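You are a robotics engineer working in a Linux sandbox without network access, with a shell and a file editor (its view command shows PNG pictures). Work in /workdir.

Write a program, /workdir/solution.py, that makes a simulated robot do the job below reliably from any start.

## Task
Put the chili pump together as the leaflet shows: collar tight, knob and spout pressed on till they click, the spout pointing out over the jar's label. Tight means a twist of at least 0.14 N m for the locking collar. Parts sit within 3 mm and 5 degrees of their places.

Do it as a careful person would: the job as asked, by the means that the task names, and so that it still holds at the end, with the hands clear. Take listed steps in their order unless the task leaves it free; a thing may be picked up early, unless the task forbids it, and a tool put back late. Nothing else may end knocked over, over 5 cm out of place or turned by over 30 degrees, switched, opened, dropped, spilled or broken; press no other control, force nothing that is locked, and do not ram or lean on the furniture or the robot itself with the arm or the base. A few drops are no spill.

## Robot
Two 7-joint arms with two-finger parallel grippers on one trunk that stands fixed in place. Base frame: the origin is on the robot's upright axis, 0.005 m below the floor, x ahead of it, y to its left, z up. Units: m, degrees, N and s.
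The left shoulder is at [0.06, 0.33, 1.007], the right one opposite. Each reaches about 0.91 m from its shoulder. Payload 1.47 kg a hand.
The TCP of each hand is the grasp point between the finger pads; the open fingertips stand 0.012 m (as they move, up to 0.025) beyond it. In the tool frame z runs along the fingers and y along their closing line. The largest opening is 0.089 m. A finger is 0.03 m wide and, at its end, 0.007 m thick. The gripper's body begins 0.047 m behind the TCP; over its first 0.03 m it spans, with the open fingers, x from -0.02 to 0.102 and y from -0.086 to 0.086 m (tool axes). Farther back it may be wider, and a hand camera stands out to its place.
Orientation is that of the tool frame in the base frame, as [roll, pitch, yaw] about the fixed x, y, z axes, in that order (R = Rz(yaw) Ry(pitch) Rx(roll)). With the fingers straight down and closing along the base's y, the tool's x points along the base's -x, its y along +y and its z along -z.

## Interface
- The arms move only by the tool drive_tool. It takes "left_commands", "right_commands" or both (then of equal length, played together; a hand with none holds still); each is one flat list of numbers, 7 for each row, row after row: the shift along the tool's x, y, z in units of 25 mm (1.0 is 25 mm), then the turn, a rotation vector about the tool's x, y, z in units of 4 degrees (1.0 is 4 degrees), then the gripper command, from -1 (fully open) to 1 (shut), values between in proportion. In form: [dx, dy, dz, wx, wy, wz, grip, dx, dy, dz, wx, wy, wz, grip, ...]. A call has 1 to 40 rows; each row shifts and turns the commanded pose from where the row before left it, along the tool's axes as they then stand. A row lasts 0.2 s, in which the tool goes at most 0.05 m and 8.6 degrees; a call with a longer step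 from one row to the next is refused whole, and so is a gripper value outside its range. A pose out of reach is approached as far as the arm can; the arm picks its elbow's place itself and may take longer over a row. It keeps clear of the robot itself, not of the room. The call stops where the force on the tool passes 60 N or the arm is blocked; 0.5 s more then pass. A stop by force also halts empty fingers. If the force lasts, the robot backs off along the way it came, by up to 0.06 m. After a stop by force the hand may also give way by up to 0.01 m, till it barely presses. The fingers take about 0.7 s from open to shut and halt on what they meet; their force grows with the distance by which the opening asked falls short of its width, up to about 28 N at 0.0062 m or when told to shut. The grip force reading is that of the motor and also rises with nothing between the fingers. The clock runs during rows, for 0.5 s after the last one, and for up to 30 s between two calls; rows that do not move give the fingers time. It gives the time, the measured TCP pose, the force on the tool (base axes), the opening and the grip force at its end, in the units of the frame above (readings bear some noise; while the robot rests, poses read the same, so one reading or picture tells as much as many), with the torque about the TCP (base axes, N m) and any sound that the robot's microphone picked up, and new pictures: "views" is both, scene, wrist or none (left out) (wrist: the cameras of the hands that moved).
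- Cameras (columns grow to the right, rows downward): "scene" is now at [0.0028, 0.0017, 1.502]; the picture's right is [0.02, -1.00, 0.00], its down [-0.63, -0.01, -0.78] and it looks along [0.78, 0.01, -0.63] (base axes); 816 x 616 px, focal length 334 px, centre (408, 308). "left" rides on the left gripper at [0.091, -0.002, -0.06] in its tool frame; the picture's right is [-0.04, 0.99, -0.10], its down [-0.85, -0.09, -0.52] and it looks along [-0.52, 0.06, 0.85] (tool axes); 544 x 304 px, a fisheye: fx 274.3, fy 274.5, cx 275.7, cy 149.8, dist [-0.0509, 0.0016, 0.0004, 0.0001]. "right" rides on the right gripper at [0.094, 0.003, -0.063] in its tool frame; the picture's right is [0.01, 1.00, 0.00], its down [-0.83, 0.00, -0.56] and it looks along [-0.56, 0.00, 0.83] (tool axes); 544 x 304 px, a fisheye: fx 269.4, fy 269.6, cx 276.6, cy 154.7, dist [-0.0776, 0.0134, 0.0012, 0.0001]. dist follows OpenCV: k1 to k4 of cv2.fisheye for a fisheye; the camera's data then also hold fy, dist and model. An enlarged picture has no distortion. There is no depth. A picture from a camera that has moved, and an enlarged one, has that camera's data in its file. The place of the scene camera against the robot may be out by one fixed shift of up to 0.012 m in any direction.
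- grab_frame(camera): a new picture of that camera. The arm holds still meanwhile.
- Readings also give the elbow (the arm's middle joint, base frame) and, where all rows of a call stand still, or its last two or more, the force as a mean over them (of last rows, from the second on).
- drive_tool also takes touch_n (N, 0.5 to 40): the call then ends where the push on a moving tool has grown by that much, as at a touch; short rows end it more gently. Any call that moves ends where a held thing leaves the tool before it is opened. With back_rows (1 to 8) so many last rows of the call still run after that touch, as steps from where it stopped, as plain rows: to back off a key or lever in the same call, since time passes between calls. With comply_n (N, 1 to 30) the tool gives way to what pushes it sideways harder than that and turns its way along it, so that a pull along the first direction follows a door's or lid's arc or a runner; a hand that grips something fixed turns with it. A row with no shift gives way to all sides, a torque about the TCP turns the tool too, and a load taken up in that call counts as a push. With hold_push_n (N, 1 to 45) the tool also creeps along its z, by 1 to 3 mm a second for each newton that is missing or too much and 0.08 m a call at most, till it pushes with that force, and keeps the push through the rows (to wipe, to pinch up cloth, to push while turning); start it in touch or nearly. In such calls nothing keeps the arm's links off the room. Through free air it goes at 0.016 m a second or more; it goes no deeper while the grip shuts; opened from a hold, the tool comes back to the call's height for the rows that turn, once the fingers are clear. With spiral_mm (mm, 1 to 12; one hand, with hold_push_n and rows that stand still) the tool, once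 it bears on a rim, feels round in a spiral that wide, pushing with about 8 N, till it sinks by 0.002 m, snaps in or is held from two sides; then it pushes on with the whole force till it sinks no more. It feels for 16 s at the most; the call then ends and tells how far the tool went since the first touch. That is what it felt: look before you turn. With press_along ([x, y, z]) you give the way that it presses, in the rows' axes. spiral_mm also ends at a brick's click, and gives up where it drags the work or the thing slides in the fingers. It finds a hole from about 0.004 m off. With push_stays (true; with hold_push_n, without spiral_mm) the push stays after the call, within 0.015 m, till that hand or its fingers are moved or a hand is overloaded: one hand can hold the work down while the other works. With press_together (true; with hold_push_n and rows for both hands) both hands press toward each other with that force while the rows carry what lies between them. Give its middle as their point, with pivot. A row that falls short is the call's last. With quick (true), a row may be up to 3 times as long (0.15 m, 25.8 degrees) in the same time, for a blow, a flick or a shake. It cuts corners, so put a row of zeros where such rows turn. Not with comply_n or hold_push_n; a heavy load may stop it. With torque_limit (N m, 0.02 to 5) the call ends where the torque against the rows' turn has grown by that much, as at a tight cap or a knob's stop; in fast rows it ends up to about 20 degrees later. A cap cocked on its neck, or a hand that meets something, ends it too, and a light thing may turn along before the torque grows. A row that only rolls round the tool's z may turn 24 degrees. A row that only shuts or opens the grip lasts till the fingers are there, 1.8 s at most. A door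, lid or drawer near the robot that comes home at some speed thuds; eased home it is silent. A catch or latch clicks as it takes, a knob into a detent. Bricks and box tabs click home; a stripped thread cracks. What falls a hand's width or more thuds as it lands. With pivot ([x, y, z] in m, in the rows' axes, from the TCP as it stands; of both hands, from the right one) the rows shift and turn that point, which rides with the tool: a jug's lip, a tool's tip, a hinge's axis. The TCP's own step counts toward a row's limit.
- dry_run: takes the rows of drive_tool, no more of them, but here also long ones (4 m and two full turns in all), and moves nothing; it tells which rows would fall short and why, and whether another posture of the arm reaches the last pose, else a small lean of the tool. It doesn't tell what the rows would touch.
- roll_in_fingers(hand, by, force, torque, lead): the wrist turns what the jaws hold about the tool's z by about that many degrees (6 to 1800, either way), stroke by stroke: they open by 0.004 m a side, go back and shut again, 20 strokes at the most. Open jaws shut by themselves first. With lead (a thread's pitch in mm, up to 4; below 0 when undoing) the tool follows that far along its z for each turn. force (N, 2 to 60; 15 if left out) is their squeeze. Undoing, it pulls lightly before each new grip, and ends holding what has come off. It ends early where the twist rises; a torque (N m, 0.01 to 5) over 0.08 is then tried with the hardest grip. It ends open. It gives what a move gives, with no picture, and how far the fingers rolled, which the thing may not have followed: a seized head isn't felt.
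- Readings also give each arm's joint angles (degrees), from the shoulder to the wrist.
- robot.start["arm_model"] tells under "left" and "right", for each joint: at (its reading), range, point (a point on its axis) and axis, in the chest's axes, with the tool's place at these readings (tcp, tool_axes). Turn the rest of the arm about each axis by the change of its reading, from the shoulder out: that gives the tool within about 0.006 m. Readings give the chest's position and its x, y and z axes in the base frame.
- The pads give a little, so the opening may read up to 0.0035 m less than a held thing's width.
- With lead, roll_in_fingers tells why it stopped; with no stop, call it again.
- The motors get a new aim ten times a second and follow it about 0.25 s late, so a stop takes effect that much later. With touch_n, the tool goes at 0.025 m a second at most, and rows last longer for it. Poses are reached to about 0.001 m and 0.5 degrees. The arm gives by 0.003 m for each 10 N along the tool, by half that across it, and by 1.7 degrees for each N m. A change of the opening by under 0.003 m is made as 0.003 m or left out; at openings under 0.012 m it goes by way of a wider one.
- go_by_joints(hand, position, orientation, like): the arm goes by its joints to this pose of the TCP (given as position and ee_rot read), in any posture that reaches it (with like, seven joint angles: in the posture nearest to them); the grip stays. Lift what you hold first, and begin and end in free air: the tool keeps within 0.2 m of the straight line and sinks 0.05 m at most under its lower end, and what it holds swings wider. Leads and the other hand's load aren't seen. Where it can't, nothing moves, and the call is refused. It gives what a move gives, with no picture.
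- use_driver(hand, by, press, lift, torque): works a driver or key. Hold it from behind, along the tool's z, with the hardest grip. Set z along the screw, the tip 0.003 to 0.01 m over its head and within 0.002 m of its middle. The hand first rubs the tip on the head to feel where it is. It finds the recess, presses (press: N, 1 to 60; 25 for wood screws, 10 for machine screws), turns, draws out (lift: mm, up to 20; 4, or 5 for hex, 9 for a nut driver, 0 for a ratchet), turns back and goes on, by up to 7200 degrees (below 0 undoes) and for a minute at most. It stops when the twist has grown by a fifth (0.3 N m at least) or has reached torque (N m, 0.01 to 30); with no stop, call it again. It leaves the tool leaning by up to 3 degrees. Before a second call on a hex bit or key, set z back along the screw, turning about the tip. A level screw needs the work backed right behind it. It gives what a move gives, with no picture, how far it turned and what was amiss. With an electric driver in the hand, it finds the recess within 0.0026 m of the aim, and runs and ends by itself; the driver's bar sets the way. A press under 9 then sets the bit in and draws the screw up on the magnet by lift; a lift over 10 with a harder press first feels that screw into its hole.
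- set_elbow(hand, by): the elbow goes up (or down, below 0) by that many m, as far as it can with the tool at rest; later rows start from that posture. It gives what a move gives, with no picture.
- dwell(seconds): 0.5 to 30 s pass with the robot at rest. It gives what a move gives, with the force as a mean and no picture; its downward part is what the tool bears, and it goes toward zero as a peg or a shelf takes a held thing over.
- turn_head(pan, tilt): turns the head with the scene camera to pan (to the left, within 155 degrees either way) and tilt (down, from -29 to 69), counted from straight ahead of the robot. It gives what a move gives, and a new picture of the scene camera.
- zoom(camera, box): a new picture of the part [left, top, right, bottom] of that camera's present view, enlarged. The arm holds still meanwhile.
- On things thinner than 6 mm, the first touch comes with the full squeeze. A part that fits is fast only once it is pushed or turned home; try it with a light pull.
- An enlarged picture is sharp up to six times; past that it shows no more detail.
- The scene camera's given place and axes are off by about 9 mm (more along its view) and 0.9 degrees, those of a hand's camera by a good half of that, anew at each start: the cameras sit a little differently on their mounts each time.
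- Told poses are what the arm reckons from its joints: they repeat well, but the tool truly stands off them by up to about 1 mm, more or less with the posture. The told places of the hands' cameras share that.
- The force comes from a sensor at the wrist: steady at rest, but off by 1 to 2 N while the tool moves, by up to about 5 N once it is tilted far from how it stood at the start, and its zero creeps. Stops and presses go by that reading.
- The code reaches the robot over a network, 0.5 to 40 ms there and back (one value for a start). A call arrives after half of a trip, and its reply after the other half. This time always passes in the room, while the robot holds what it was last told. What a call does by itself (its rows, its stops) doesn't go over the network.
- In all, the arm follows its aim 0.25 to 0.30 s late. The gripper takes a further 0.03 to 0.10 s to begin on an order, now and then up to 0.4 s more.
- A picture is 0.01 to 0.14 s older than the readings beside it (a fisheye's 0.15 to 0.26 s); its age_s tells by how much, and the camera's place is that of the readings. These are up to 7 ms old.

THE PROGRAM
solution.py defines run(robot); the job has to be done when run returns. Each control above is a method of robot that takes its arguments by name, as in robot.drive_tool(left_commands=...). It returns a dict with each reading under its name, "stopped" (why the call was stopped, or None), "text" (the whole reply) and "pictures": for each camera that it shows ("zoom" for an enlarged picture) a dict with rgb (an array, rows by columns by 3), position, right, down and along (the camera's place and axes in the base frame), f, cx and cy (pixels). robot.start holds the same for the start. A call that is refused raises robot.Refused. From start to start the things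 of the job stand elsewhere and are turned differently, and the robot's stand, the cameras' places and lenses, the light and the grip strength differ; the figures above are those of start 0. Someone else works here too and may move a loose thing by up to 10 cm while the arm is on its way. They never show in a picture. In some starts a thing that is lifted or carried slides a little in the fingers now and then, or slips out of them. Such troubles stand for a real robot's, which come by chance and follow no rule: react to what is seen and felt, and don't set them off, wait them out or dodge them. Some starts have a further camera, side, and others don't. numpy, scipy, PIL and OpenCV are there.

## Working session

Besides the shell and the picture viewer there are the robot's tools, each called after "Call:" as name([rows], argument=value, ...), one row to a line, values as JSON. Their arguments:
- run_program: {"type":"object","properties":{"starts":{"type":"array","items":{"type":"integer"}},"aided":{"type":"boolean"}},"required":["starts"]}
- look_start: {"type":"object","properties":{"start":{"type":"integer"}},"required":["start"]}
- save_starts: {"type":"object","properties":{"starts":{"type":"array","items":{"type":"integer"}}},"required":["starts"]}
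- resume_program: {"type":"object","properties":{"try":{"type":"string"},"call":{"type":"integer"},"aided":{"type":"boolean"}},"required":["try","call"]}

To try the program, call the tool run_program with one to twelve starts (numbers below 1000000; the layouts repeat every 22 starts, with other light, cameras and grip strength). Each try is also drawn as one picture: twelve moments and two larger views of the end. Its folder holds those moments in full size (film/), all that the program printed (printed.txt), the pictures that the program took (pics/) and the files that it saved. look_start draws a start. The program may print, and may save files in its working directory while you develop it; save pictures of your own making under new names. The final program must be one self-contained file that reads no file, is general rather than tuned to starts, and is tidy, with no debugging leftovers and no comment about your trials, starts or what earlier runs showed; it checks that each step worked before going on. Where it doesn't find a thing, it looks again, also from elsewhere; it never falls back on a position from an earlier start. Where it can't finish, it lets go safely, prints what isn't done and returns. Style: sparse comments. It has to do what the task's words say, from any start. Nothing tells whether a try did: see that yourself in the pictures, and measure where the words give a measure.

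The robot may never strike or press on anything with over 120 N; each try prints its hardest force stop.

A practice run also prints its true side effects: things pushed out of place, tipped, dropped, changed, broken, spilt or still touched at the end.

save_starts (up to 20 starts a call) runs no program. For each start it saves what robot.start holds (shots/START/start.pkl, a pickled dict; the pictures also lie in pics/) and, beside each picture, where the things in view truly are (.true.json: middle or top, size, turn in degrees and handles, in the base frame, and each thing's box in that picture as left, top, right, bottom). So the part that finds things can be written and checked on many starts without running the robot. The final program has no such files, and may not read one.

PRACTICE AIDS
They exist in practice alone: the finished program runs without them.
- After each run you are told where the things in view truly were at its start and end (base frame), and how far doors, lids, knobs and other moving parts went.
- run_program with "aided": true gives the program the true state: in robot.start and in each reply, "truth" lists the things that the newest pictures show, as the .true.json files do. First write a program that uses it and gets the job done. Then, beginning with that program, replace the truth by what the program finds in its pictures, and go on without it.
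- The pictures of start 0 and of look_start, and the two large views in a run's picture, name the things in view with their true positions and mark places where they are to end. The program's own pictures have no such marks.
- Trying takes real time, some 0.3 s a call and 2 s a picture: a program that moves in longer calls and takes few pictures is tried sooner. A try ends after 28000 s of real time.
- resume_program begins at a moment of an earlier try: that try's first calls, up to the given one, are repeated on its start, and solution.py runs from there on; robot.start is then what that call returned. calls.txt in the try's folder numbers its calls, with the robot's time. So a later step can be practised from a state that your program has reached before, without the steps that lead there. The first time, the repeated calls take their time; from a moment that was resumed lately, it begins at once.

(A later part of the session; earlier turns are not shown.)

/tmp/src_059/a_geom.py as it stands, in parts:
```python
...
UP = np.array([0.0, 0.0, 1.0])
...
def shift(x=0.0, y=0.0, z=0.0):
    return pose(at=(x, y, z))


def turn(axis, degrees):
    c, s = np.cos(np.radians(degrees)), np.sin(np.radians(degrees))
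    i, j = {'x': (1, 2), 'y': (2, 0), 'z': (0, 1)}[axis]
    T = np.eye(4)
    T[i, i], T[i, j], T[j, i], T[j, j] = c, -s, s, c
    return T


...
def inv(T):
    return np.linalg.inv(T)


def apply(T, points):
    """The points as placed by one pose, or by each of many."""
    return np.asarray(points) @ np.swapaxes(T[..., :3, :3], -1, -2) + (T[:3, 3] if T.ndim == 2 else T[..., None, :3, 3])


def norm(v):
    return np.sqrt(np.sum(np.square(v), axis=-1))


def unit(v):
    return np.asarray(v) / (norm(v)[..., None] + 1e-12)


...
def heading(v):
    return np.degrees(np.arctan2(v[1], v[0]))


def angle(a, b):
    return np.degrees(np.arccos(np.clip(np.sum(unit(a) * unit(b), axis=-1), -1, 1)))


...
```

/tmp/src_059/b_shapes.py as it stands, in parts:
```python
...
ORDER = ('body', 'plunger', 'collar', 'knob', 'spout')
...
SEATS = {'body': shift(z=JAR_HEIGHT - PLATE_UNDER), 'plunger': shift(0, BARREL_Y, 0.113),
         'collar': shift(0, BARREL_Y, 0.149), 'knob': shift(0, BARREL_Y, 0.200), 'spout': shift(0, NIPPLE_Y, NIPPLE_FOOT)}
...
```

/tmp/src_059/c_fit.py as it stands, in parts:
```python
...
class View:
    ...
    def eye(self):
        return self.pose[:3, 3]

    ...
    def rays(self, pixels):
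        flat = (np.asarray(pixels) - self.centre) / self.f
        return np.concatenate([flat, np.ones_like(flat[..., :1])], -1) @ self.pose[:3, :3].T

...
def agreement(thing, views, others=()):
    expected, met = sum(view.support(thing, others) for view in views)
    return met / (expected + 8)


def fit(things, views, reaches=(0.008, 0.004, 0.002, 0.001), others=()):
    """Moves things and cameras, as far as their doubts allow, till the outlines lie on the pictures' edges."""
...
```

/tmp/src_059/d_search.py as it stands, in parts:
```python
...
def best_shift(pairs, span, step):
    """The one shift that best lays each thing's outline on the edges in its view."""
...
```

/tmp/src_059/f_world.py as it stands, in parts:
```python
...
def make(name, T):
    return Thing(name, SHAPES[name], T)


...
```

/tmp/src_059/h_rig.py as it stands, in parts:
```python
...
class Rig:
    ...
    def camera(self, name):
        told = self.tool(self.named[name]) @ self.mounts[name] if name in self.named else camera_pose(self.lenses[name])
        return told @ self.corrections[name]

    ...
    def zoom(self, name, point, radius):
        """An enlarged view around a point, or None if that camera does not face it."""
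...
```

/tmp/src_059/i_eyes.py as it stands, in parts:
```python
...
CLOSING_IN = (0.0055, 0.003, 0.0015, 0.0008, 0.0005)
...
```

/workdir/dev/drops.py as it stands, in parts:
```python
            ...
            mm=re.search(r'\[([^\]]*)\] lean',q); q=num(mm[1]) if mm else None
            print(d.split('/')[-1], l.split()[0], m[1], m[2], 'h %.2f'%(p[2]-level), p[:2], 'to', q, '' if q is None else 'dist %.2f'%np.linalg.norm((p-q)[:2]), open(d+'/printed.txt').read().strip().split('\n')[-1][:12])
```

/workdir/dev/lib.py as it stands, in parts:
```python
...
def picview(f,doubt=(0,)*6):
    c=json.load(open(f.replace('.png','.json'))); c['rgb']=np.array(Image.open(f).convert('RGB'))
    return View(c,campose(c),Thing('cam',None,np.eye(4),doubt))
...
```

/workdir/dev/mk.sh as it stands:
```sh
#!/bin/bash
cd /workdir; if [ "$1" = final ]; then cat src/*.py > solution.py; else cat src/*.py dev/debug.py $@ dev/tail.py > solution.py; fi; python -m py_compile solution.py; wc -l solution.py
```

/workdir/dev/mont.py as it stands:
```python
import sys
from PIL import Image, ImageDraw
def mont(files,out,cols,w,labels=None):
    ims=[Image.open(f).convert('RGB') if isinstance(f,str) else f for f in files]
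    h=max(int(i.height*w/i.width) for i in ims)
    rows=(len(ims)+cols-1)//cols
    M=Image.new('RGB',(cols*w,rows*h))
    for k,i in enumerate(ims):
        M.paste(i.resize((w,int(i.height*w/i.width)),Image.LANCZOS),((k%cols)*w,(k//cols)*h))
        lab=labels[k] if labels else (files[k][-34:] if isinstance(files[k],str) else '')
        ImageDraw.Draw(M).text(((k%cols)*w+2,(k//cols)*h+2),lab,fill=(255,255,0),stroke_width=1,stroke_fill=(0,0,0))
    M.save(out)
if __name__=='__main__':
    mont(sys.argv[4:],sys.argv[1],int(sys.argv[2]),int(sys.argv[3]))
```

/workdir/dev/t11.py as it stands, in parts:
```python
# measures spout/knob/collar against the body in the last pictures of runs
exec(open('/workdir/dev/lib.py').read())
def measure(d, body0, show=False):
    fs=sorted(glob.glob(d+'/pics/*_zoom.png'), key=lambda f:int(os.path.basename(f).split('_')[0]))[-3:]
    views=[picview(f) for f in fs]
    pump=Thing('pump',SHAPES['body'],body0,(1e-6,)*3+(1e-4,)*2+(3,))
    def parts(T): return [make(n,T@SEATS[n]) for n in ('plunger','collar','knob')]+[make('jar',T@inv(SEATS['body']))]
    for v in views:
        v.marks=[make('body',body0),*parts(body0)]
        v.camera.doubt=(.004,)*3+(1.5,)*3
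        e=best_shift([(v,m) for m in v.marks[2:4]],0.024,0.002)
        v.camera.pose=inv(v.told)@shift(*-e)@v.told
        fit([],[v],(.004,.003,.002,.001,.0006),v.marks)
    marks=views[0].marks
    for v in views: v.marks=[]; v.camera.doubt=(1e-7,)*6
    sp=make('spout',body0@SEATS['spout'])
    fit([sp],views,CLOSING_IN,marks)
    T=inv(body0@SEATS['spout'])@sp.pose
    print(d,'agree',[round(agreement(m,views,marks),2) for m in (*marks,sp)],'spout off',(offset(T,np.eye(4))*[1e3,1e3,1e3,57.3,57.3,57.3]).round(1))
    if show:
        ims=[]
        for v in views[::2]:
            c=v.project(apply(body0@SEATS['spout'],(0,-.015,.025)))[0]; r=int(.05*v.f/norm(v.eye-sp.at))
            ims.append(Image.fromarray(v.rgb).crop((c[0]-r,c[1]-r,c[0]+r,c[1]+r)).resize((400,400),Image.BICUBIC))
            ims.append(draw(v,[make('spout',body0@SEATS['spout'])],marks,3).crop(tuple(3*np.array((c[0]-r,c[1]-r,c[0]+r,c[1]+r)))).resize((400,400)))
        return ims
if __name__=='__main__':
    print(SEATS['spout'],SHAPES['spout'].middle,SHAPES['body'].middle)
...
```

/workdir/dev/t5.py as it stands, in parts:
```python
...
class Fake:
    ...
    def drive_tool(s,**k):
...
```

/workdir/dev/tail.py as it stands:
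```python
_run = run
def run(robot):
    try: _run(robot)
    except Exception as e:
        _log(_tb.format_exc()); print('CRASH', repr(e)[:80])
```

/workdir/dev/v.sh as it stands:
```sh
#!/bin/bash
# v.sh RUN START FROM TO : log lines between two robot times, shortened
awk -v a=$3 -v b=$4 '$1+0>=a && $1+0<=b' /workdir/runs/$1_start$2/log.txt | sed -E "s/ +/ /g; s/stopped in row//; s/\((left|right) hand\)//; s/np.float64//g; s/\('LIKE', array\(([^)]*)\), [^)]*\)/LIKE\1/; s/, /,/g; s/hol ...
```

View /workdir/view/a.png

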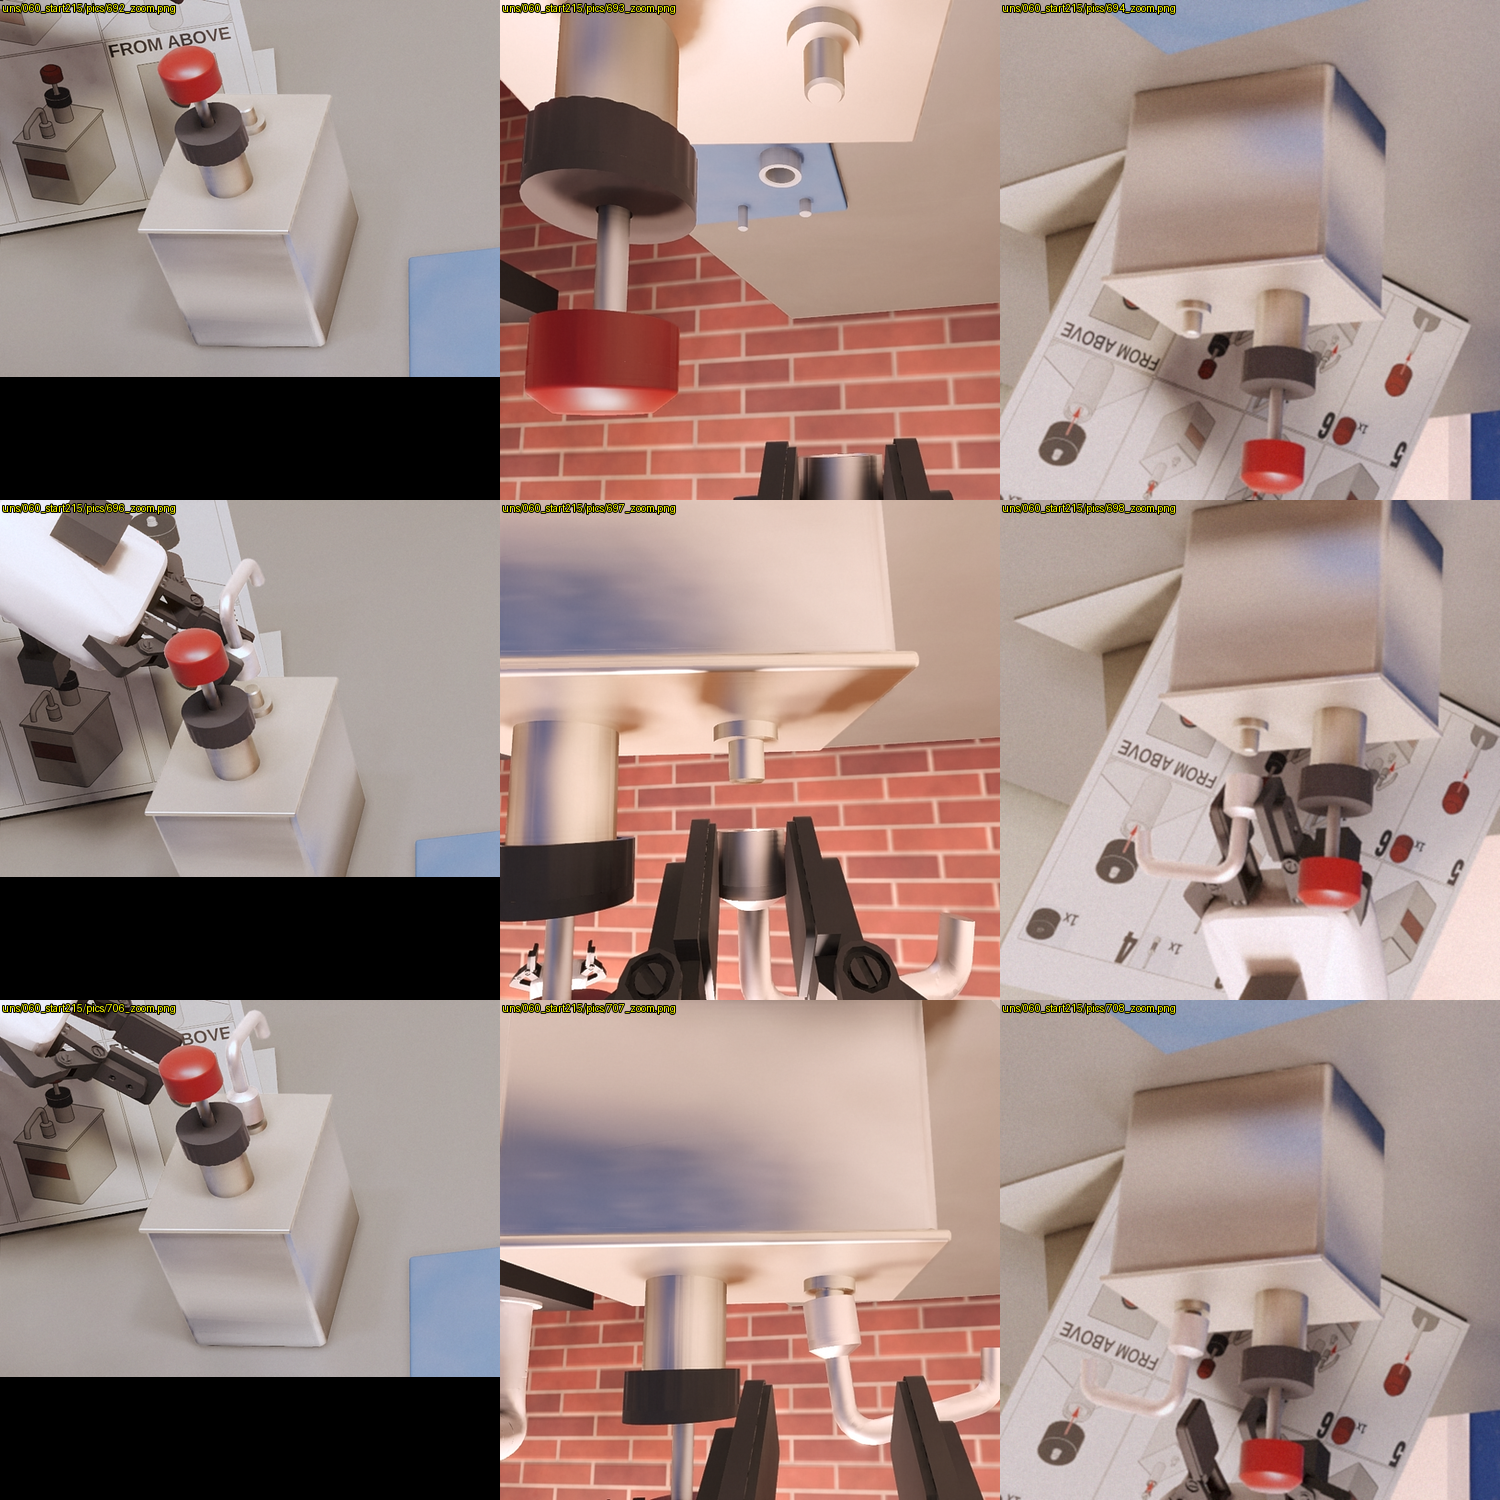

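```bash
cd /workdir && cat > dev/ends.py <<'E'
# ends.py RUN... : measures collar, knob and spout against the body in the last pictures of each try
exec(open('/workdir/dev/lib.py').read())
from multiprocessing import Pool
def meet(views):
    A=np.zeros((3,3)); b=np.zeros(3)
    for v in views:
        r=unit(v.rays(v.size/2)); P=np.eye(3)-np.outer(r,r); A+=P; b+=P@v.eye
    return np.linalg.solve(A,b)
def measure(d):
    fs=sorted(glob.glob(d+'/pics/*_zoom.png'), key=lambda f:int(os.path.basename(f).split('_')[0]))[-6:]
    views=[picview(f) for f in fs]
    k,s=meet(views[:3]),meet(views[3:]); views=views[3:]
    B=turn('z',heading(k-s)-90); B=shift(*s-apply(B@SEATS['spout'],.0306*UP))@B
    pump=lambda T:[make('body',T),*[make(n,T@SEATS[n]) for n in ORDER[1:]],make('jar',T@inv(SEATS['body']))]
    best=None
    for dy in (0,-2,2,-4,4,-7,7,-11,11):
        T=B@turn('z',dy); m=pump(T); cams=[]
        for v in views:
            v.camera.pose=np.eye(4); v.marks=[m[0],m[2],m[3],m[5]]; v.camera.doubt=(.01,)*3+(1.5,)*3
            e=best_shift([(v,x) for x in m[2:4]],0.024,0.002)
            v.camera.pose=inv(v.told)@shift(*-e)@v.told
            fit([],[v],(.004,.003,.002,.001),m); v.marks=[m[0],m[5]]; v.camera.doubt=(.002,)*3+(.3,)*3; fit([],[v],(.001,.0006),m); cams.append(v.camera.pose)
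        a=agreement(m[0],views,m)
        if not best or a>best[0]: best=(a,T,m,cams)
    a,T,m,cams=best
    for v,c in zip(views,cams): v.marks=[]; v.camera.doubt=(1e-7,)*6; v.camera.pose=c
    out=f"{os.path.basename(d):14} body {a:.2f}"
    for n in ORDER[2:]:
        p=make(n,T@SEATS[n]); fit([p],views,CLOSING_IN,m); R=inv(T@SEATS[n])@p.pose
        mid=apply(R,p.shape.middle*[0,0,1 if n!='spout' else .16])-p.shape.middle*[0,0,1 if n!='spout' else .16]
        out+=f" | {n} {agreement(p,views,m):.2f} side {norm(mid[:2])*1e3:.1f} high {mid[2]*1e3:+.1f} tilt {angle(R[:3,2],UP):.1f}"+(f" yaw {heading(R[:3,0]):+.1f}" if n=='spout' else '')
    return out+' '+open(d+'/printed.txt').read().strip().replace('\n',' ')[-26:]
if __name__=='__main__':
    ds=[d for r in sys.argv[1:] for d in sorted(glob.glob(f'/workdir/runs/{r}_start*'))]
    with Pool(4) as p:
        for o in p.imap(measure,ds): print(o,flush=True)
E
nproc; timeout 550 python dev/ends.py 059 060 061
cat > solution.py <<'E'
import numpy as np
def show(tag, r):
    print(tag, r['time_s'], r['left_position'], r['left_ee_rot'], r['left_force'], r['left_torque'], r['left_gripper_width'], [l for l in r['text'].split('\n') if 'heard' in l or 'stop' in l])
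def run(robot):
    show('start', robot.start)
    robot.zoom(camera='left', box=[170, 50, 380, 260])
E
```

```text
2
059_start200   body 0.91 | collar 0.92 side 0.4 high -0.5 tilt 0.5 | knob 0.76 side 0.6 high +0.7 tilt 2.8 | spout 0.85 side 0.4 high +0.6 tilt 0.3 yaw -0.8 The pump is put together.
059_start201   body 0.86 | collar 0.93 side 0.3 high -0.9 tilt 0.5 | knob 0.81 side 0.1 high +0.4 tilt 1.7 | spout 0.80 side 0.2 high +0.0 tilt 0.2 yaw -0.3 The pump is put together.
059_start202   body 0.85 | collar 0.90 side 0.4 high -0.6 tilt 0.8 | knob 0.79 side 0.4 high +0.7 tilt 1.1 | spout 0.78 side 0.7 high +0.3 tilt 0.3 yaw -0.3 The pump is put together.
059_start203   body 0.90 | collar 0.89 side 0.3 high -1.1 tilt 0.7 | knob 0.82 side 0.5 high -0.1 tilt 2.1 | spout 0.78 side 0.2 high +0.2 tilt 0.3 yaw -0.2 The pump is put together.
059_start204   body 0.82 | collar 0.92 side 0.3 high -0.8 tilt 0.9 | knob 0.74 side 0.9 high +0.2 tilt 2.4 | spout 0.76 side 0.1 high -0.0 tilt 0.2 yaw +2.7 The pump is put together.
059_start205   body 0.90 | collar 0.91 side 0.0 high -1.0 tilt 0.7 | knob 0.81 side 0.2 high +0.4 tilt 2.2 | spout 0.83 side 0.2 high +0.3 tilt 0.7 yaw +0.6 The pump is put together.
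059_start206   body 0.84 | collar 0.93 side 0.3 high -0.5 tilt 0.7 | knob 0.78 side 0.6 high +1.0 tilt 3.0 | spout 0.69 side 0.4 high -0.1 tilt 0.2 yaw +0.4 The pump is put together.
059_start207   body 0.83 | collar 0.90 side 0.7 high -0.9 tilt 0.4 | knob 0.80 side 1.1 high +0.4 tilt 1.4 | spout 0.72 side 0.4 high -1.0 tilt 0.2 yaw +0.0 The pump is put together.
059_start208   body 0.92 | collar 0.92 side 0.1 high -0.7 tilt 0.5 | knob 0.81 side 0.4 high +0.8 tilt 0.5 | spout 0.86 side 0.3 high +0.3 tilt 0.3 yaw -0.3 The pump is put together.
059_start209   body 0.88 | collar 0.85 side 0.1 high -0.8 tilt 1.0 | knob 0.68 side 0.8 high +0.4 tilt 1.7 | spout 0.72 side 0.2 high +0.3 tilt 0.5 yaw +0.1 The pump is put together.
059_start210   body 0.91 | collar 0.88 side 0.2 high -0.9 tilt 1.0 | knob 0.86 side 0.3 high +0.3 tilt 1.8 | spout 0.82 side 0.1 high +0.1 tilt 0.3 yaw +0.5 The pump is put together.
059_start211   body 0.89 | collar 0.93 side 0.2 high -0.7 tilt 0.8 | knob 0.85 side 0.6 high +0.6 tilt 1.5 | spout 0.82 side 0.3 high +0.2 tilt 0.4 yaw -0.5 The pump is put together.
060_start212   body 0.89 | collar 0.92 side 0.1 high -1.0 tilt 0.7 | knob 0.78 side 1.0 high +0.1 tilt 1.5 | spout 0.82 side 0.1 high +0.0 tilt 0.4 yaw -2.2 The pump is put together.
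060_start213   body 0.84 | collar 0.88 side 0.3 high -0.7 tilt 0.7 | knob 0.80 side 0.4 high +0.6 tilt 1.6 | spout 0.77 side 0.2 high +0.0 tilt 0.7 yaw -0.0 The pump is put together.
060_start214   body 0.82 | collar 0.86 side 0.3 high -0.8 tilt 0.8 | knob 0.78 side 0.4 high +0.7 tilt 1.5 | spout 0.75 side 0.2 high +0.1 tilt 0.3 yaw -0.4 The pump is put together.
060_start215   body 0.90 | collar 0.92 side 0.3 high -1.0 tilt 0.7 | knob 0.76 side 0.6 high +0.1 tilt 1.7 | spout 0.76 side 0.2 high +3.7 tilt 6.5 yaw -0.0 Not done: spout.
060_start216   body 0.86 | collar 0.90 side 0.3 high -0.8 tilt 0.4 | knob 0.76 side 0.4 high +0.6 tilt 2.1 | spout 0.85 side 0.4 high +0.2 tilt 0.3 yaw +0.4 The pump is put together.
060_start217   body 0.83 | collar 0.92 side 0.1 high -0.9 tilt 0.5 | knob 0.77 side 0.5 high +0.4 tilt 1.6 | spout 0.76 side 0.6 high -0.0 tilt 0.5 yaw -2.0 The pump is put together.
060_start218   body 0.92 | collar 0.91 side 0.2 high -0.7 tilt 0.9 | knob 0.85 side 0.4 high +0.5 tilt 1.7 | spout 0.85 side 0.2 high +0.4 tilt 0.2 yaw -0.1 The pump is put together.
060_start219   body 0.90 | collar 0.92 side 0.3 high -0.7 tilt 0.8 | knob 0.83 side 0.5 high +0.6 tilt 1.4 | spout 0.85 side 0.2 high +0.1 tilt 0.1 yaw +0.3 The pump is put together.
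060_start220   body 0.85 | collar 0.93 side 0.1 high -0.7 tilt 0.5 | knob 0.83 side 0.6 high +0.5 tilt 1.8 | spout 0.81 side 0.3 high +0.1 tilt 0.5 yaw -2.8 The pump is put together.
060_start221   body 0.86 | collar 0.93 side 0.3 high -0.7 tilt 0.6 | knob 0.79 side 0.4 high +0.7 tilt 2.2 | spout 0.81 side 0.1 high +0.1 tilt 0.2 yaw -0.1 The pump is put together.
061_start201   body 0.87 | collar 0.93 side 0.1 high -0.7 tilt 0.5 | knob 0.81 side 0.4 high +0.5 tilt 1.2 | spout 0.78 side 0.4 high +0.1 tilt 0.4 yaw -0.1 The pump is put together.
061_start215   body 0.91 | collar 0.92 side 0.1 high -0.9 tilt 0.7 | knob 0.79 side 0.7 high +0.1 tilt 2.5 | spout 0.72 side 0.3 high +0.2 tilt 0.3 yaw -0.3 The pump is put together.
061_start221   body 0.86 | collar 0.92 side 0.2 high -1.1 tilt 0.5 | knob 0.81 side 0.2 high +0.1 tilt 1.6 | spout 0.79 side 0.3 high +0.1 tilt 0.5 yaw -0.2 The pump is put together.
```

Call:
resume_program(try="060_start215", call=655)

```text
start 215: the program ran to its end; ended at 875 s after 1 calls; force stops 0; side effects: chili body is still touched; chili spout is still touched; picture: runs/062_start215/film.png
truly, at the start (base frame, m): pump jar middle [0.659, 0.332, 0.799], turned 90.0 degrees; pump body middle [0.614, 0.148, 0.827], turned 148.0 degrees; pump plunger middle [0.664, 0.082, 0.796], turned -83.0 degrees; locking collar middle [0.529, 0.085, 0.756], turned 118.0 degrees; pump spout middle [0.635, 0.003, 0.754], turned 17.0 degrees; pump parts board middle [0.617, 0.094, 0.753], turned -81.0 degrees
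truly, at the end (base frame, m): pump jar middle [0.668, 0.332, 0.799], turned 90.0 degrees; pump body middle [0.669, 0.331, 0.834], turned 90.0 degrees; locking collar middle [0.644, 0.331, 0.911], turned 156.0 degrees; plunger knob middle [0.644, 0.331, 0.964], turned 13.0 degrees; pump spout middle [0.734, 0.331, 0.902], turned 90.0 degrees; pump leaflet middle [0.807, 0.58, 0.869], turned -74.0 degrees; pump parts board middle [0.617, 0.094, 0.753], turned -81.0 degrees
start 875.0 [0.7042, 0.3526, 0.8927] [179.5, 49.4, 89.9] [-4.8, 1.9, 12.2] [0.05, 0.02, -0.04] 0.0221 ['heard: snap']
```

```bash
cd /workdir; grep -nE "^(SPARE|STANDOFF|OPEN|LIFT)|SPARE,|def backed" -A2 src/*.py | head -20
cat > solution.py <<'E'
import numpy as np
def show(tag, r):
    print(tag, r['time_s'], r['left_position'], r['left_ee_rot'], r['left_force'], r['left_torque'], r['left_gripper_width'], [l for l in r['text'].split('\n') if 'heard' in l or 'stop' in l])
def run(robot):
    show('start', robot.start)
    robot.zoom(camera='left', box=[170, 50, 380, 260])
    g = 1 - 2 * 0.042 / 0.089
    show('open', robot.drive_tool(left_commands=[0, 0, 0, 0, 0, 0, g] * 2))
    robot.zoom(camera='left', box=[170, 50, 380, 260])
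    show('back', robot.drive_tool(left_commands=[0, 0, -.45, 0, 0, 0, g] * 6))
    robot.zoom(camera='left', box=[170, 50, 380, 260])
E
```

```text
src/e_arm.py:5:OPEN = 0.089
src/e_arm.py-6-ARM_RADIUS = 0.09
src/e_arm.py-7-REST = np.array([0.28, 0, 0.14])  # where an idle hand waits, from its shoulder
--
src/g_plan.py:5:SPARE = 0.012  # the fingers open this much wider than a part
src/g_plan.py:6:STANDOFF, LIFT = 0.06, 0.035
src/g_plan.py-7-
src/g_plan.py-8-
--
src/g_plan.py:305:def backed(tools, distance=STANDOFF):
src/g_plan.py-306-    return tools @ shift(z=-distance)
src/g_plan.py-307-
--
src/j_job.py:471:        pokes = Grasps([(spin @ turn('y', tilt) @ DOWN @ shift(-edge * np.sign(tilt), 0, -fingertip(0)), -SPARE, abs(tilt) / 15)
src/j_job.py-472-                        for tilt in range(-28, 29, 7) for spin in spins(range(0, 360, 30)) if tilt or name != 'knob'])
src/j_job.py-473-        top = pose(at=part.point(crown))
```

Call:
resume_program(try="060_start215", call=656)

```text
start 215: the program ran to its end; ended at 880 s after 5 calls; force stops 0; side effects: none; picture: runs/063_start215/film.png
truly, at the start (base frame, m): pump jar middle [0.659, 0.332, 0.799], turned 90.0 degrees; pump body middle [0.614, 0.148, 0.827], turned 148.0 degrees; pump plunger middle [0.664, 0.082, 0.796], turned -83.0 degrees; locking collar middle [0.529, 0.085, 0.756], turned 118.0 degrees; pump spout middle [0.635, 0.003, 0.754], turned 17.0 degrees; pump parts board middle [0.617, 0.094, 0.753], turned -81.0 degrees
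truly, at the end (base frame, m): pump jar middle [0.668, 0.332, 0.799], turned 90.0 degrees; pump body middle [0.669, 0.331, 0.834], turned 90.0 degrees; pump plunger middle [0.644, 0.331, 0.915], turned -68.0 degrees; locking collar middle [0.644, 0.331, 0.911], turned 156.0 degrees; plunger knob middle [0.644, 0.331, 0.965], turned 13.0 degrees; pump spout middle [0.737, 0.331, 0.902], turned 90.0 degrees; pump leaflet middle [0.807, 0.58, 0.869], turned -74.0 degrees; pump parts board middle [0.617, 0.094, 0.753], turned -81.0 degrees
start 876.8 [0.7042, 0.3526, 0.8927] [179.6, 49.4, 90.0] [-0.8, 2.6, 1.3] [0.05, -0.29, 0.07] 0.0221 []
open 878.0 [0.7041, 0.3516, 0.8927] [179.6, 49.3, 90.0] [0.0, 0.8, 1.5] [0.09, -0.01, -0.01] 0.042 ['heard: pop']
back 879.8 [0.7026, 0.403, 0.9366] [179.5, 49.3, 90.0] [-0.1, 0.7, 1.6] [0.1, -0.03, -0.01] 0.042 []
```

```bash
cd /workdir; cp /tmp/final_059.py solution.py
cat runs/*/log.txt | grep -oE "heard: [a-z]+(,? [a-z]+)?" | sed 's/ stopped//' | sort | uniq -c; grep -H "pop" runs/*/log.txt | sed -E "s/ +/ /g; s/, /,/g" | cut -c1-230 | head -20
echo; for f in runs/04[5-9]*/log.txt runs/05*/log.txt runs/061*/log.txt; do echo -n "$(grep -c 'heard: snap' $f) "; done; echo; grep -n "clicked\|straddles" src/*.py
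```

```text
      1 heard: pop
    202 heard: snap
      1 heard: snap stops
     46 heard: thud
     10 heard: thud, thud
runs/046_start147/log.txt:1061.3 . l 6 {'hold_push_n': np.float64(1.5)} [0.7049,0.0493,0.9015] [179.0,48.5,78.1] F [0.7,-0.3,3.0] M [-0.02,0.06,-0.05] w 0.022 heard: pop

2 1 2 2 2 2 2 2 2 2 2 2 2 2 0 2 2 2 2 2 2 2 0 0 2 2 2 2 2 2 2 2 2 2 2 0 2 2 2 2 2 2 2 2 2 2 2 2 2 2 2 1 2 2 2 2 2 2 2 2 2 
src/h_rig.py:25:        self.clicked = False
src/h_rig.py:33:        self.clicked |= bool(re.search('heard.*(click|snap)', reply['text']))
src/j_job.py:26:        self.labelled, self.drawn, self.tight, self.straddles = False, False, False, 0
src/j_job.py:365:        while stalls < 3 and (name == 'plunger' or not rig.clicked):
src/j_job.py:454:            if rig.clicked or error[2] > 0.008:
src/j_job.py:493:        self.straddles += 1
src/j_job.py:494:        if not best.arm or self.straddles > 3:
src/j_job.py:514:        if name in ('knob', 'spout') and self.rig.clicked:
src/j_job.py:557:        self.rig.clicked = False
```

```bash
cd /workdir && timeout 570 python dev/ends.py 054 055 057 058 2>&1 | sed -E 's/\| collar[^|]*//' | cut -c1-170
```

```text
054_start152   body 0.88 | knob 0.70 side 0.6 high +0.4 tilt 1.4 | spout 0.80 side 0.4 high +0.4 tilt 0.4 yaw -0.6 The pump is put together.
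054_start153   body 0.91 | knob 0.78 side 0.6 high +0.6 tilt 2.1 | spout 0.85 side 0.3 high -0.1 tilt 0.4 yaw +0.4 The pump is put together.
054_start154   body 0.85 | knob 0.84 side 0.8 high +0.9 tilt 1.4 | spout 0.73 side 0.8 high +0.2 tilt 0.8 yaw -0.2 The pump is put together.
054_start155   body 0.90 | knob 0.80 side 0.6 high +0.1 tilt 1.7 | spout 0.83 side 0.2 high +0.0 tilt 0.7 yaw -0.2 The pump is put together.
054_start156   body 0.87 | knob 0.76 side 0.5 high +0.9 tilt 1.6 | spout 0.78 side 0.3 high +0.1 tilt 0.5 yaw +0.4 The pump is put together.
054_start157   body 0.87 | knob 0.81 side 0.4 high +0.8 tilt 1.5 | spout 0.79 side 0.1 high +0.1 tilt 0.2 yaw +0.3 The pump is put together.
054_start158   body 0.79 | knob 0.73 side 0.6 high +0.7 tilt 0.7 | spout 0.71 side 0.9 high +0.5 tilt 0.5 yaw +0.3 The pump is put together.
054_start159   body 0.88 | knob 0.81 side 0.9 high +0.3 tilt 1.4 | spout 0.79 side 0.1 high +0.2 tilt 0.2 yaw -1.0 The pump is put together.
054_start160   body 0.82 | knob 0.79 side 0.1 high +0.7 tilt 1.3 | spout 0.77 side 0.4 high -0.1 tilt 0.2 yaw -0.9 The pump is put together.
054_start161   body 0.92 | knob 0.82 side 0.0 high +0.5 tilt 2.2 | spout 0.79 side 0.2 high +0.4 tilt 0.1 yaw -0.2 The pump is put together.
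054_start162   body 0.69 | knob 0.83 side 0.8 high +0.5 tilt 1.1 | spout 0.52 side 0.4 high -0.3 tilt 0.1 yaw +0.2 The pump is put together.
054_start163   body 0.84 | knob 0.79 side 0.3 high +0.6 tilt 1.7 | spout 0.69 side 0.3 high +0.4 tilt 0.2 yaw -0.9 The pump is put together.
055_start164   body 0.86 | knob 0.77 side 0.7 high +0.3 tilt 1.1 | spout 0.81 side 0.3 high +0.3 tilt 0.3 yaw +0.2 The pump is put together.
055_start165   body 0.90 | knob 0.87 side 0.2 high +0.5 tilt 0.9 | spout 0.82 side 0.4 high -0.1 tilt 0.2 yaw +0.7 The pump is put together.
055_start166   body 0.86 | knob 0.85 side 0.3 high +0.3 tilt 2.4 | spout 0.82 side 0.3 high -0.1 tilt 0.2 yaw +0.3 The pump is put together.
055_start167   body 0.89 | knob 0.83 side 0.7 high +0.3 tilt 1.0 | spout 0.83 side 0.4 high +0.2 tilt 0.5 yaw +0.2 The pump is put together.
055_start168   body 0.79 | knob 0.66 side 0.6 high -0.3 tilt 3.0 | spout 0.80 side 0.8 high -0.5 tilt 0.4 yaw -2.9 The pump is put together.
055_start169   body 0.86 | knob 0.75 side 0.4 high +0.7 tilt 0.3 | spout 0.79 side 0.4 high -0.0 tilt 0.6 yaw -0.1 The pump is put together.
055_start170   body 0.91 | knob 0.82 side 0.7 high +0.7 tilt 1.1 | spout 0.87 side 0.2 high +0.2 tilt 0.1 yaw -0.0 The pump is put together.
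055_start171   body 0.89 | knob 0.77 side 0.5 high -0.0 tilt 1.9 | spout 0.79 side 0.6 high +0.4 tilt 0.2 yaw +0.3 The pump is put together.
055_start172   body 0.82 | knob 0.77 side 1.0 high +0.4 tilt 0.7 | spout 0.73 side 0.5 high +0.1 tilt 0.5 yaw -0.8 The pump is put together.
055_start173   body 0.09 | knob 0.01 side 4.6 high +0.9 tilt 3.1 | spout 0.11 side 7.0 high +1.5 tilt 7.0 yaw -5.5 nger, collar, knob, spout.
055_start174   body 0.87 | knob 0.79 side 0.7 high +0.7 tilt 1.5 | spout 0.83 side 0.3 high +0.2 tilt 0.2 yaw -0.4 The pump is put together.
055_start175   body 0.90 | knob 0.74 side 0.6 high +0.5 tilt 1.5 | spout 0.80 side 0.2 high +0.0 tilt 0.1 yaw +0.2 The pump is put together.
057_start168   body 0.86 | knob 0.72 side 0.5 high +0.6 tilt 2.7 | spout 0.73 side 0.0 high +0.2 tilt 0.2 yaw +1.0 The pump is put together.
057_start173   body 0.01 | knob 0.12 side 3.8 high +0.6 tilt 7.6 | spout 0.06 side 5.1 high +3.7 tilt 6.7 yaw -2.2 he spout. Not done: spout.
057_start180   body 0.92 | knob 0.83 side 0.2 high +0.5 tilt 1.7 | spout 0.82 side 0.5 high +0.4 tilt 0.1 yaw -0.4 The pump is put together.
057_start185   body 0.87 | knob 0.75 side 0.5 high +0.1 tilt 1.1 | spout 0.75 side 0.3 high -0.0 tilt 0.2 yaw -0.5 The pump is put together.
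057_start190   body 0.89 | knob 0.75 side 0.9 high +0.1 tilt 1.2 | spout 0.78 side 0.1 high +0.1 tilt 0.0 yaw +0.3 The pump is put together.
057_start195   body 0.85 | knob 0.83 side 0.5 high +0.5 tilt 1.6 | spout 0.80 side 0.5 high +0.1 tilt 0.3 yaw -1.3 The pump is put together.
058_start176   body 0.87 | knob 0.85 side 0.6 high +0.7 tilt 0.9 | spout 0.76 side 0.2 high -0.0 tilt 0.3 yaw +1.0 The pump is put together.
058_start177   body 0.90 | knob 0.82 side 0.3 high +0.2 tilt 2.2 | spout 0.81 side 0.2 high +0.1 tilt 0.2 yaw -0.7 The pump is put together.
```

```bash
cd /workdir && dev/v.sh 046 147 1050 1075 200; cat runs/046_start147/printed.txt; python dev/ends.py 046 2>&1 | sed -E 's/\| collar[^|]*//' | cut -c1-170; echo; echo "after the spout's snap: (snap line, easing line, opening line)"; for f in runs/054*/log.txt runs/057*/log.txt runs/061*/log.txt; do n=$(grep -n 'heard: snap' $f | sed -n 2p | cut -d: -f1); [ -n "$n" ] && echo "$(echo $f | cut -d/ -f2) $(tail -n +$n $f | grep ' \. [lr] ' | head -3 | sed -E "s/.*\} ?\[([^]]*)\] \[[^]]*\] F/F/; s/.*\] F/F/; s/, /,/g; s/ heard: snap//; s/stopped in.*/STOP/" | tr '\n' '|')"; done
```

```text
1051.9 . l 10 {hp: 21} [0.7052,0.0492,0.902] [178.0,49.0,77.6] F [-0.8,0.7,20.4] M [-0.29,0.19,-0.11] w 0.022
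1054.4 . l 10 {hp: 29} [0.7056,0.0491,0.9009] [178.3,48.8,77.1] F [-4.3,2.9,28.6] M [-0.39,0.33,-0.12] w 0.022
1057.0 . l 10 {hp: 29} [0.7052,0.0494,0.9009] [177.7,48.8,77.5] F [1.9,0.3,30.5] M [-0.44,0.25,-0.06] w 0.022
1059.5 . l 10 {hp: 29} [0.7052,0.0492,0.9006] [179.1,48.1,78.3] F [5.1,-1.5,30.6] M [0.01,0.47,0.1] w 0.022 heard: snap
1061.3 . l 6 {hp: (1.5)} [0.7049,0.0493,0.9015] [179.0,48.5,78.1] F [0.7,-0.3,3.0] M [-0.02,0.06,-0.05] w 0.022 heard: pop
1061.3 sink -> (True,(-0.0)) 0.0s
1062.4 . l 2 [0.7052,0.0498,0.9007] [179.0,48.5,78.1] F [1.1,0.1,1.6] M [0.02,0.04,-0.04] w 0.034
1064.1 . l 6 [0.713,0.0939,0.9405] [179.0,48.5,78.1] F [0.3,-0.4,0.8] M [0.07,0.01,-0.04] w 0.034
1064.1 advance -> (spout,False,array([0.0005,0. ,0.0751,0.0651])) 4.6s
1064.1 advance spout
1064.1 check -> body 0.87 [0.6669 0.037 0.7607] lean 0.0@-43 x@79.0 d107 0.2s
1064.1 advance -> (spout,True,array([ 0. ,-0.0002,0.1496,-0.0624])) 0.2s
1064.1 travel left [0.3401 0.3299 1.147 ] lean 155.0@-52 x@122.6
1072.6 . l 38 [0.3414,0.3309,1.1479] [177.9,24.7,122.4] F [0.2,-0.1,0.5] M [-0.01,0.04,0.01] w 0.0344
1074.0 . l 2 [0.3414,0.3309,1.1479] [177.9,24.7,122.4] F [0.0,0.1,0.4] M [-0.04,0.02,0.01] w 0.0888
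1074.0 check -> body 0.85 [0.6668 0.0376 0.7599] lean 0.0@40 x@79.1 d108 0.1s
The pump is put together.
046_start140   body 0.88 | knob 0.76 side 0.3 high +0.4 tilt 2.5 | spout 0.75 side 0.3 high +0.1 tilt 0.3 yaw +0.6 The pump is put together.
046_start141   body 0.80 | knob 0.80 side 0.3 high +0.6 tilt 2.6 | spout 0.73 side 0.4 high +0.3 tilt 0.7 yaw -0.3 The pump is put together.
046_start142   body 0.06 | knob 0.34 side 0.8 high +1.4 tilt 4.0 | spout 0.14 side 4.5 high +2.8 tilt 3.5 yaw -5.6 done: collar, knob, spout.
046_start143   body 0.87 | knob 0.81 side 0.6 high +0.9 tilt 2.4 | spout 0.87 side 0.4 high -0.0 tilt 0.3 yaw -0.0 The pump is put together.
046_start144   body 0.90 | knob 0.84 side 0.3 high +0.5 tilt 2.3 | spout 0.85 side 0.2 high +0.3 tilt 0.3 yaw +0.0 The pump is put together.
046_start145   body 0.91 | knob 0.83 side 0.6 high +0.5 tilt 1.9 | spout 0.88 side 0.2 high +0.2 tilt 0.3 yaw -0.5 The pump is put together.
046_start146   body 0.89 | knob 0.83 side 0.3 high +0.5 tilt 1.1 | spout 0.79 side 0.2 high +0.2 tilt 0.1 yaw -0.1 The pump is put together.
046_start147   body 0.87 | knob 0.61 side 0.2 high +0.4 tilt 2.4 | spout 0.80 side 0.2 high +1.9 tilt 4.9 yaw +0.2 The pump is put together.
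046_start148   body 0.82 | knob 0.79 side 0.8 high +0.5 tilt 1.7 | spout 0.75 side 0.7 high +0.2 tilt 0.6 yaw +0.1 The pump is put together.
046_start149   body 0.91 | knob 0.84 side 0.5 high +0.3 tilt 2.0 | spout 0.81 side 0.7 high +0.4 tilt 0.3 yaw -0.1 The pump is put together.
046_start150   body 0.22 | knob 0.00 side 0.0 high +0.0 tilt 0.0 | spout 0.13 side 1.3 high -4.9 tilt 3.1 yaw +0.4 nger, collar, knob, spout.
046_start151   body 0.16 | knob 0.01 side 2.4 high -0.1 tilt 3.4 | spout 0.07 side 8.4 high -0.1 tilt 10.6 yaw -7.7 nger, collar, knob, spout.

after the spout's snap: (snap line, easing line, opening line)
054_start152 F [-2.8,-3.1,20.6] M [0.3,0.09,0.11] w 0.022|F [1.2,-0.8,4.3] M [0.15,0.19,-0.06] w 0.022|F [-0.1,-2.0,1.8] M [-0.07,0.14,0.02] w 0.0344|
054_start153 F [-0.2,0.1,-1.6] M [-0.02,-0.12,-0.09] w 0.0219 STOP|F [-0.1,0.5,-0.5] M [-0.02,-0.11,-0.15] w 0.0219 STOP|F [0.7,0.6,0.8] M [-0.03,-0.14,-0.07] w 0.0219|
054_start154 F [-4.9,1.3,20.1] M [-0.54,-0.23,0.04] w 0.022|F [-1.0,-2.0,1.5] M [-0.33,-0.13,0.19] w 0.022|F [-1.1,-0.2,-0.6] M [-0.1,-0.13,0.15] w 0.0345|
054_start155 F [-3.0,1.5,26.8] M [-0.35,-0.43,-0.01] w 0.0219|F [3.2,0.4,3.0] M [-0.01,0.16,-0.02] w 0.0219|F [1.9,1.2,3.3] M [-0.01,0.07,-0.01] w 0.034|
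054_start156 F [-1.7,1.6,37.7] M [0.09,0.47,0.02] w 0.0101|F [2.4,1.2,2.2] M [-0.07,-0.14,-0.11] w 0.0101|F [0.4,0.3,0.2] M [-0.05,0.08,0.0] w 0.022|
054_start157 F [0.7,-0.3,-1.6] M [0.08,-0.04,0.03] w 0.0221 STOP|F [0.1,0.0,0.2] M [0.09,-0.07,0.02] w 0.0221 STOP|F [0.1,-0.2,0.9] M [0.09,-0.08,0.02] w 0.0221|
054_start158 F [-2.7,1.9,27.6] M [-0.54,-0.64,-0.13] w 0.0221|F [2.2,0.5,1.4] M [-0.13,-0.38,0.08] w 0.0221|F [-0.4,0.7,-1.5] M [-0.18,-0.18,-0.04] w 0.0336|
054_start159 F [-1.8,-2.3,12.9] M [-0.14,0.11,-0.12] w 0.022|F [2.4,1.0,2.0] M [0.04,0.04,-0.09] w 0.022|F [0.6,0.7,1.7] M [0.01,0.17,-0.13] w 0.034|
054_start160 F [-3.0,-2.3,0.0] M [0.14,-0.19,0.12] w 0.022 STOP|F [-2.6,-2.1,0.8] M [0.27,-0.13,0.11] w 0.022 STOP|F [-2.7,-2.1,0.7] M [0.26,-0.11,0.1] w 0.022|
054_start161 F [-4.8,-4.9,20.6] M [0.21,-0.21,0.06] w 0.0221|F [-0.2,-0.2,2.6] M [0.19,-0.29,0.11] w 0.0221|F [-0.8,-1.9,1.0] M [0.18,-0.05,0.08] w 0.034|
054_start162 F [-2.2,0.2,19.8] M [0.18,-0.54,0.1] w 0.022|F [1.4,0.4,-4.1] M [-0.01,-0.18,0.01] w 0.022|F [-0.5,0.2,-0.3] M [-0.02,-0.1,-0.04] w 0.0345|
054_start163 F [-1.0,2.5,12.9] M [-0.33,-0.11,-0.15] w 0.0221|F [2.5,1.3,0.5] M [-0.13,-0.18,-0.13] w 0.0221|F [-0.2,0.8,0.0] M [-0.12,-0.07,-0.07] w 0.0339|
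057_start168 F [-0.9,0.2,3.1] M [0.04,0.36,0.01] w 0.01 STOP|F [-1.9,0.2,0.5] M [0.02,0.32,0.02] w 0.01|F [0.6,0.4,0.3] M [-0.07,0.09,0.01] w 0.0221|
057_start180 F [-7.6,3.0,20.4] M [-0.43,-0.13,0.12] w 0.022|F [-1.6,0.7,2.5] M [-0.11,0.03,0.02] w 0.022|F [-0.4,0.2,-0.4] M [-0.05,-0.06,0.05] w 0.0337|
057_start185 F [-6.0,0.8,11.7] M [-0.11,0.01,0.08] w 0.0221|F [-0.4,-0.7,-1.8] M [0.07,-0.06,0.15] w 0.0221|F [-0.9,-0.6,0.5] M [0.07,-0.03,0.14] w 0.0336|
057_start190 F [-4.7,-1.2,37.4] M [0.46,0.27,-0.16] w 0.01|F [-3.4,-2.5,2.5] M [0.05,0.12,0.06] w 0.01|F [0.9,-0.6,-0.1] M [0.08,0.12,0.02] w 0.022|
057_start195 F [-6.0,-0.9,28.3] M [1.1,-0.99,0.19] w 0.0221|F [-3.6,-2.0,1.6] M [0.58,-0.8,0.04] w 0.0221|F [-3.5,-2.2,-3.3] M [0.33,-0.56,0.12] w 0.0343|
061_start201 F [-1.7,-2.0,12.3] M [0.25,0.21,0.01] w 0.0221|F [-0.5,-0.4,2.1] M [0.2,-0.02,-0.02] w 0.0221|F [0.0,-0.3,-0.8] M [0.08,0.05,-0.01] w 0.0344|
061_start215 F [-3.5,0.3,13.3] M [0.16,0.48,0.35] w 0.0221|F [2.3,0.1,0.7] M [0.13,0.18,0.4] w 0.0221|F [2.7,-0.4,0.6] M [0.17,0.16,0.17] w 0.0339|
061_start221 F [1.4,-1.9,0.9] M [0.18,0.22,0.13] w 0.0216 STOP|F [1.1,-3.8,1.2] M [0.19,0.2,0.17] w 0.0216|F [1.0,-2.0,1.2] M [0.19,0.19,0.18] w 0.034|
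```

```bash
cd /workdir
cat > solution.py <<'E'
import numpy as np
from scipy.spatial.transform import Rotation
def show(tag, r):
    print(tag, r['time_s'], r['left_position'], r['left_ee_rot'], r['left_force'], r['left_torque'], r['left_gripper_width'], [l for l in r['text'].split('\n') if 'heard' in l or 'stop' in l])
def run(robot):
    R = Rotation.from_euler('xyz', robot.start['left_ee_rot'], degrees=True).as_matrix()
    show('push', robot.drive_tool(left_commands=[0, 0, 0, 0, 0, 0, 1] * 6, hold_push_n=6.5, press_along=(-R[2]).tolist()))
    g = 1 - 2 * 0.034 / 0.089
    show('open', robot.drive_tool(left_commands=[0, 0, 0, 0, 0, 0, g] * 2))
    show('back', robot.drive_tool(left_commands=[0, 0, -.45, 0, 0, 0, g] * 6))
E
```

```text
(no output)
```

Call:
resume_program(try="060_start215", call=656)

```text
start 215: the program ran to its end; ended at 882 s after 3 calls; force stops 0; side effects: none; picture: runs/064_start215/film.png
truly, at the start (base frame, m): pump jar middle [0.659, 0.332, 0.799], turned 90.0 degrees; pump body middle [0.614, 0.148, 0.827], turned 148.0 degrees; pump plunger middle [0.664, 0.082, 0.796], turned -83.0 degrees; locking collar middle [0.529, 0.085, 0.756], turned 118.0 degrees; pump spout middle [0.635, 0.003, 0.754], turned 17.0 degrees; pump parts board middle [0.617, 0.094, 0.753], turned -81.0 degrees
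truly, at the end (base frame, m): pump jar middle [0.668, 0.332, 0.799], turned 90.0 degrees; pump body middle [0.669, 0.331, 0.834], turned 90.0 degrees; pump plunger middle [0.644, 0.331, 0.915], turned -68.0 degrees; locking collar middle [0.644, 0.331, 0.911], turned 157.0 degrees; plunger knob middle [0.644, 0.331, 0.965], turned 13.0 degrees; pump spout middle [0.734, 0.331, 0.902], turned 90.0 degrees; pump leaflet middle [0.807, 0.58, 0.869], turned -74.0 degrees; pump parts board middle [0.617, 0.094, 0.753], turned -81.0 degrees
push 878.5 [0.7042, 0.3526, 0.8927] [179.6, 49.3, 90.0] [-2.7, 3.3, 6.4] [0.15, -0.03, -0.08] 0.0221 []
open 880.2 [0.7041, 0.3525, 0.8927] [179.6, 49.3, 90.0] [-0.1, 0.4, 1.8] [0.15, -0.01, 0.01] 0.0339 []
back 882.0 [0.7033, 0.403, 0.9335] [179.5, 49.3, 90.0] [-0.3, 0.8, 1.5] [0.07, -0.03, 0.02] 0.0339 []
```

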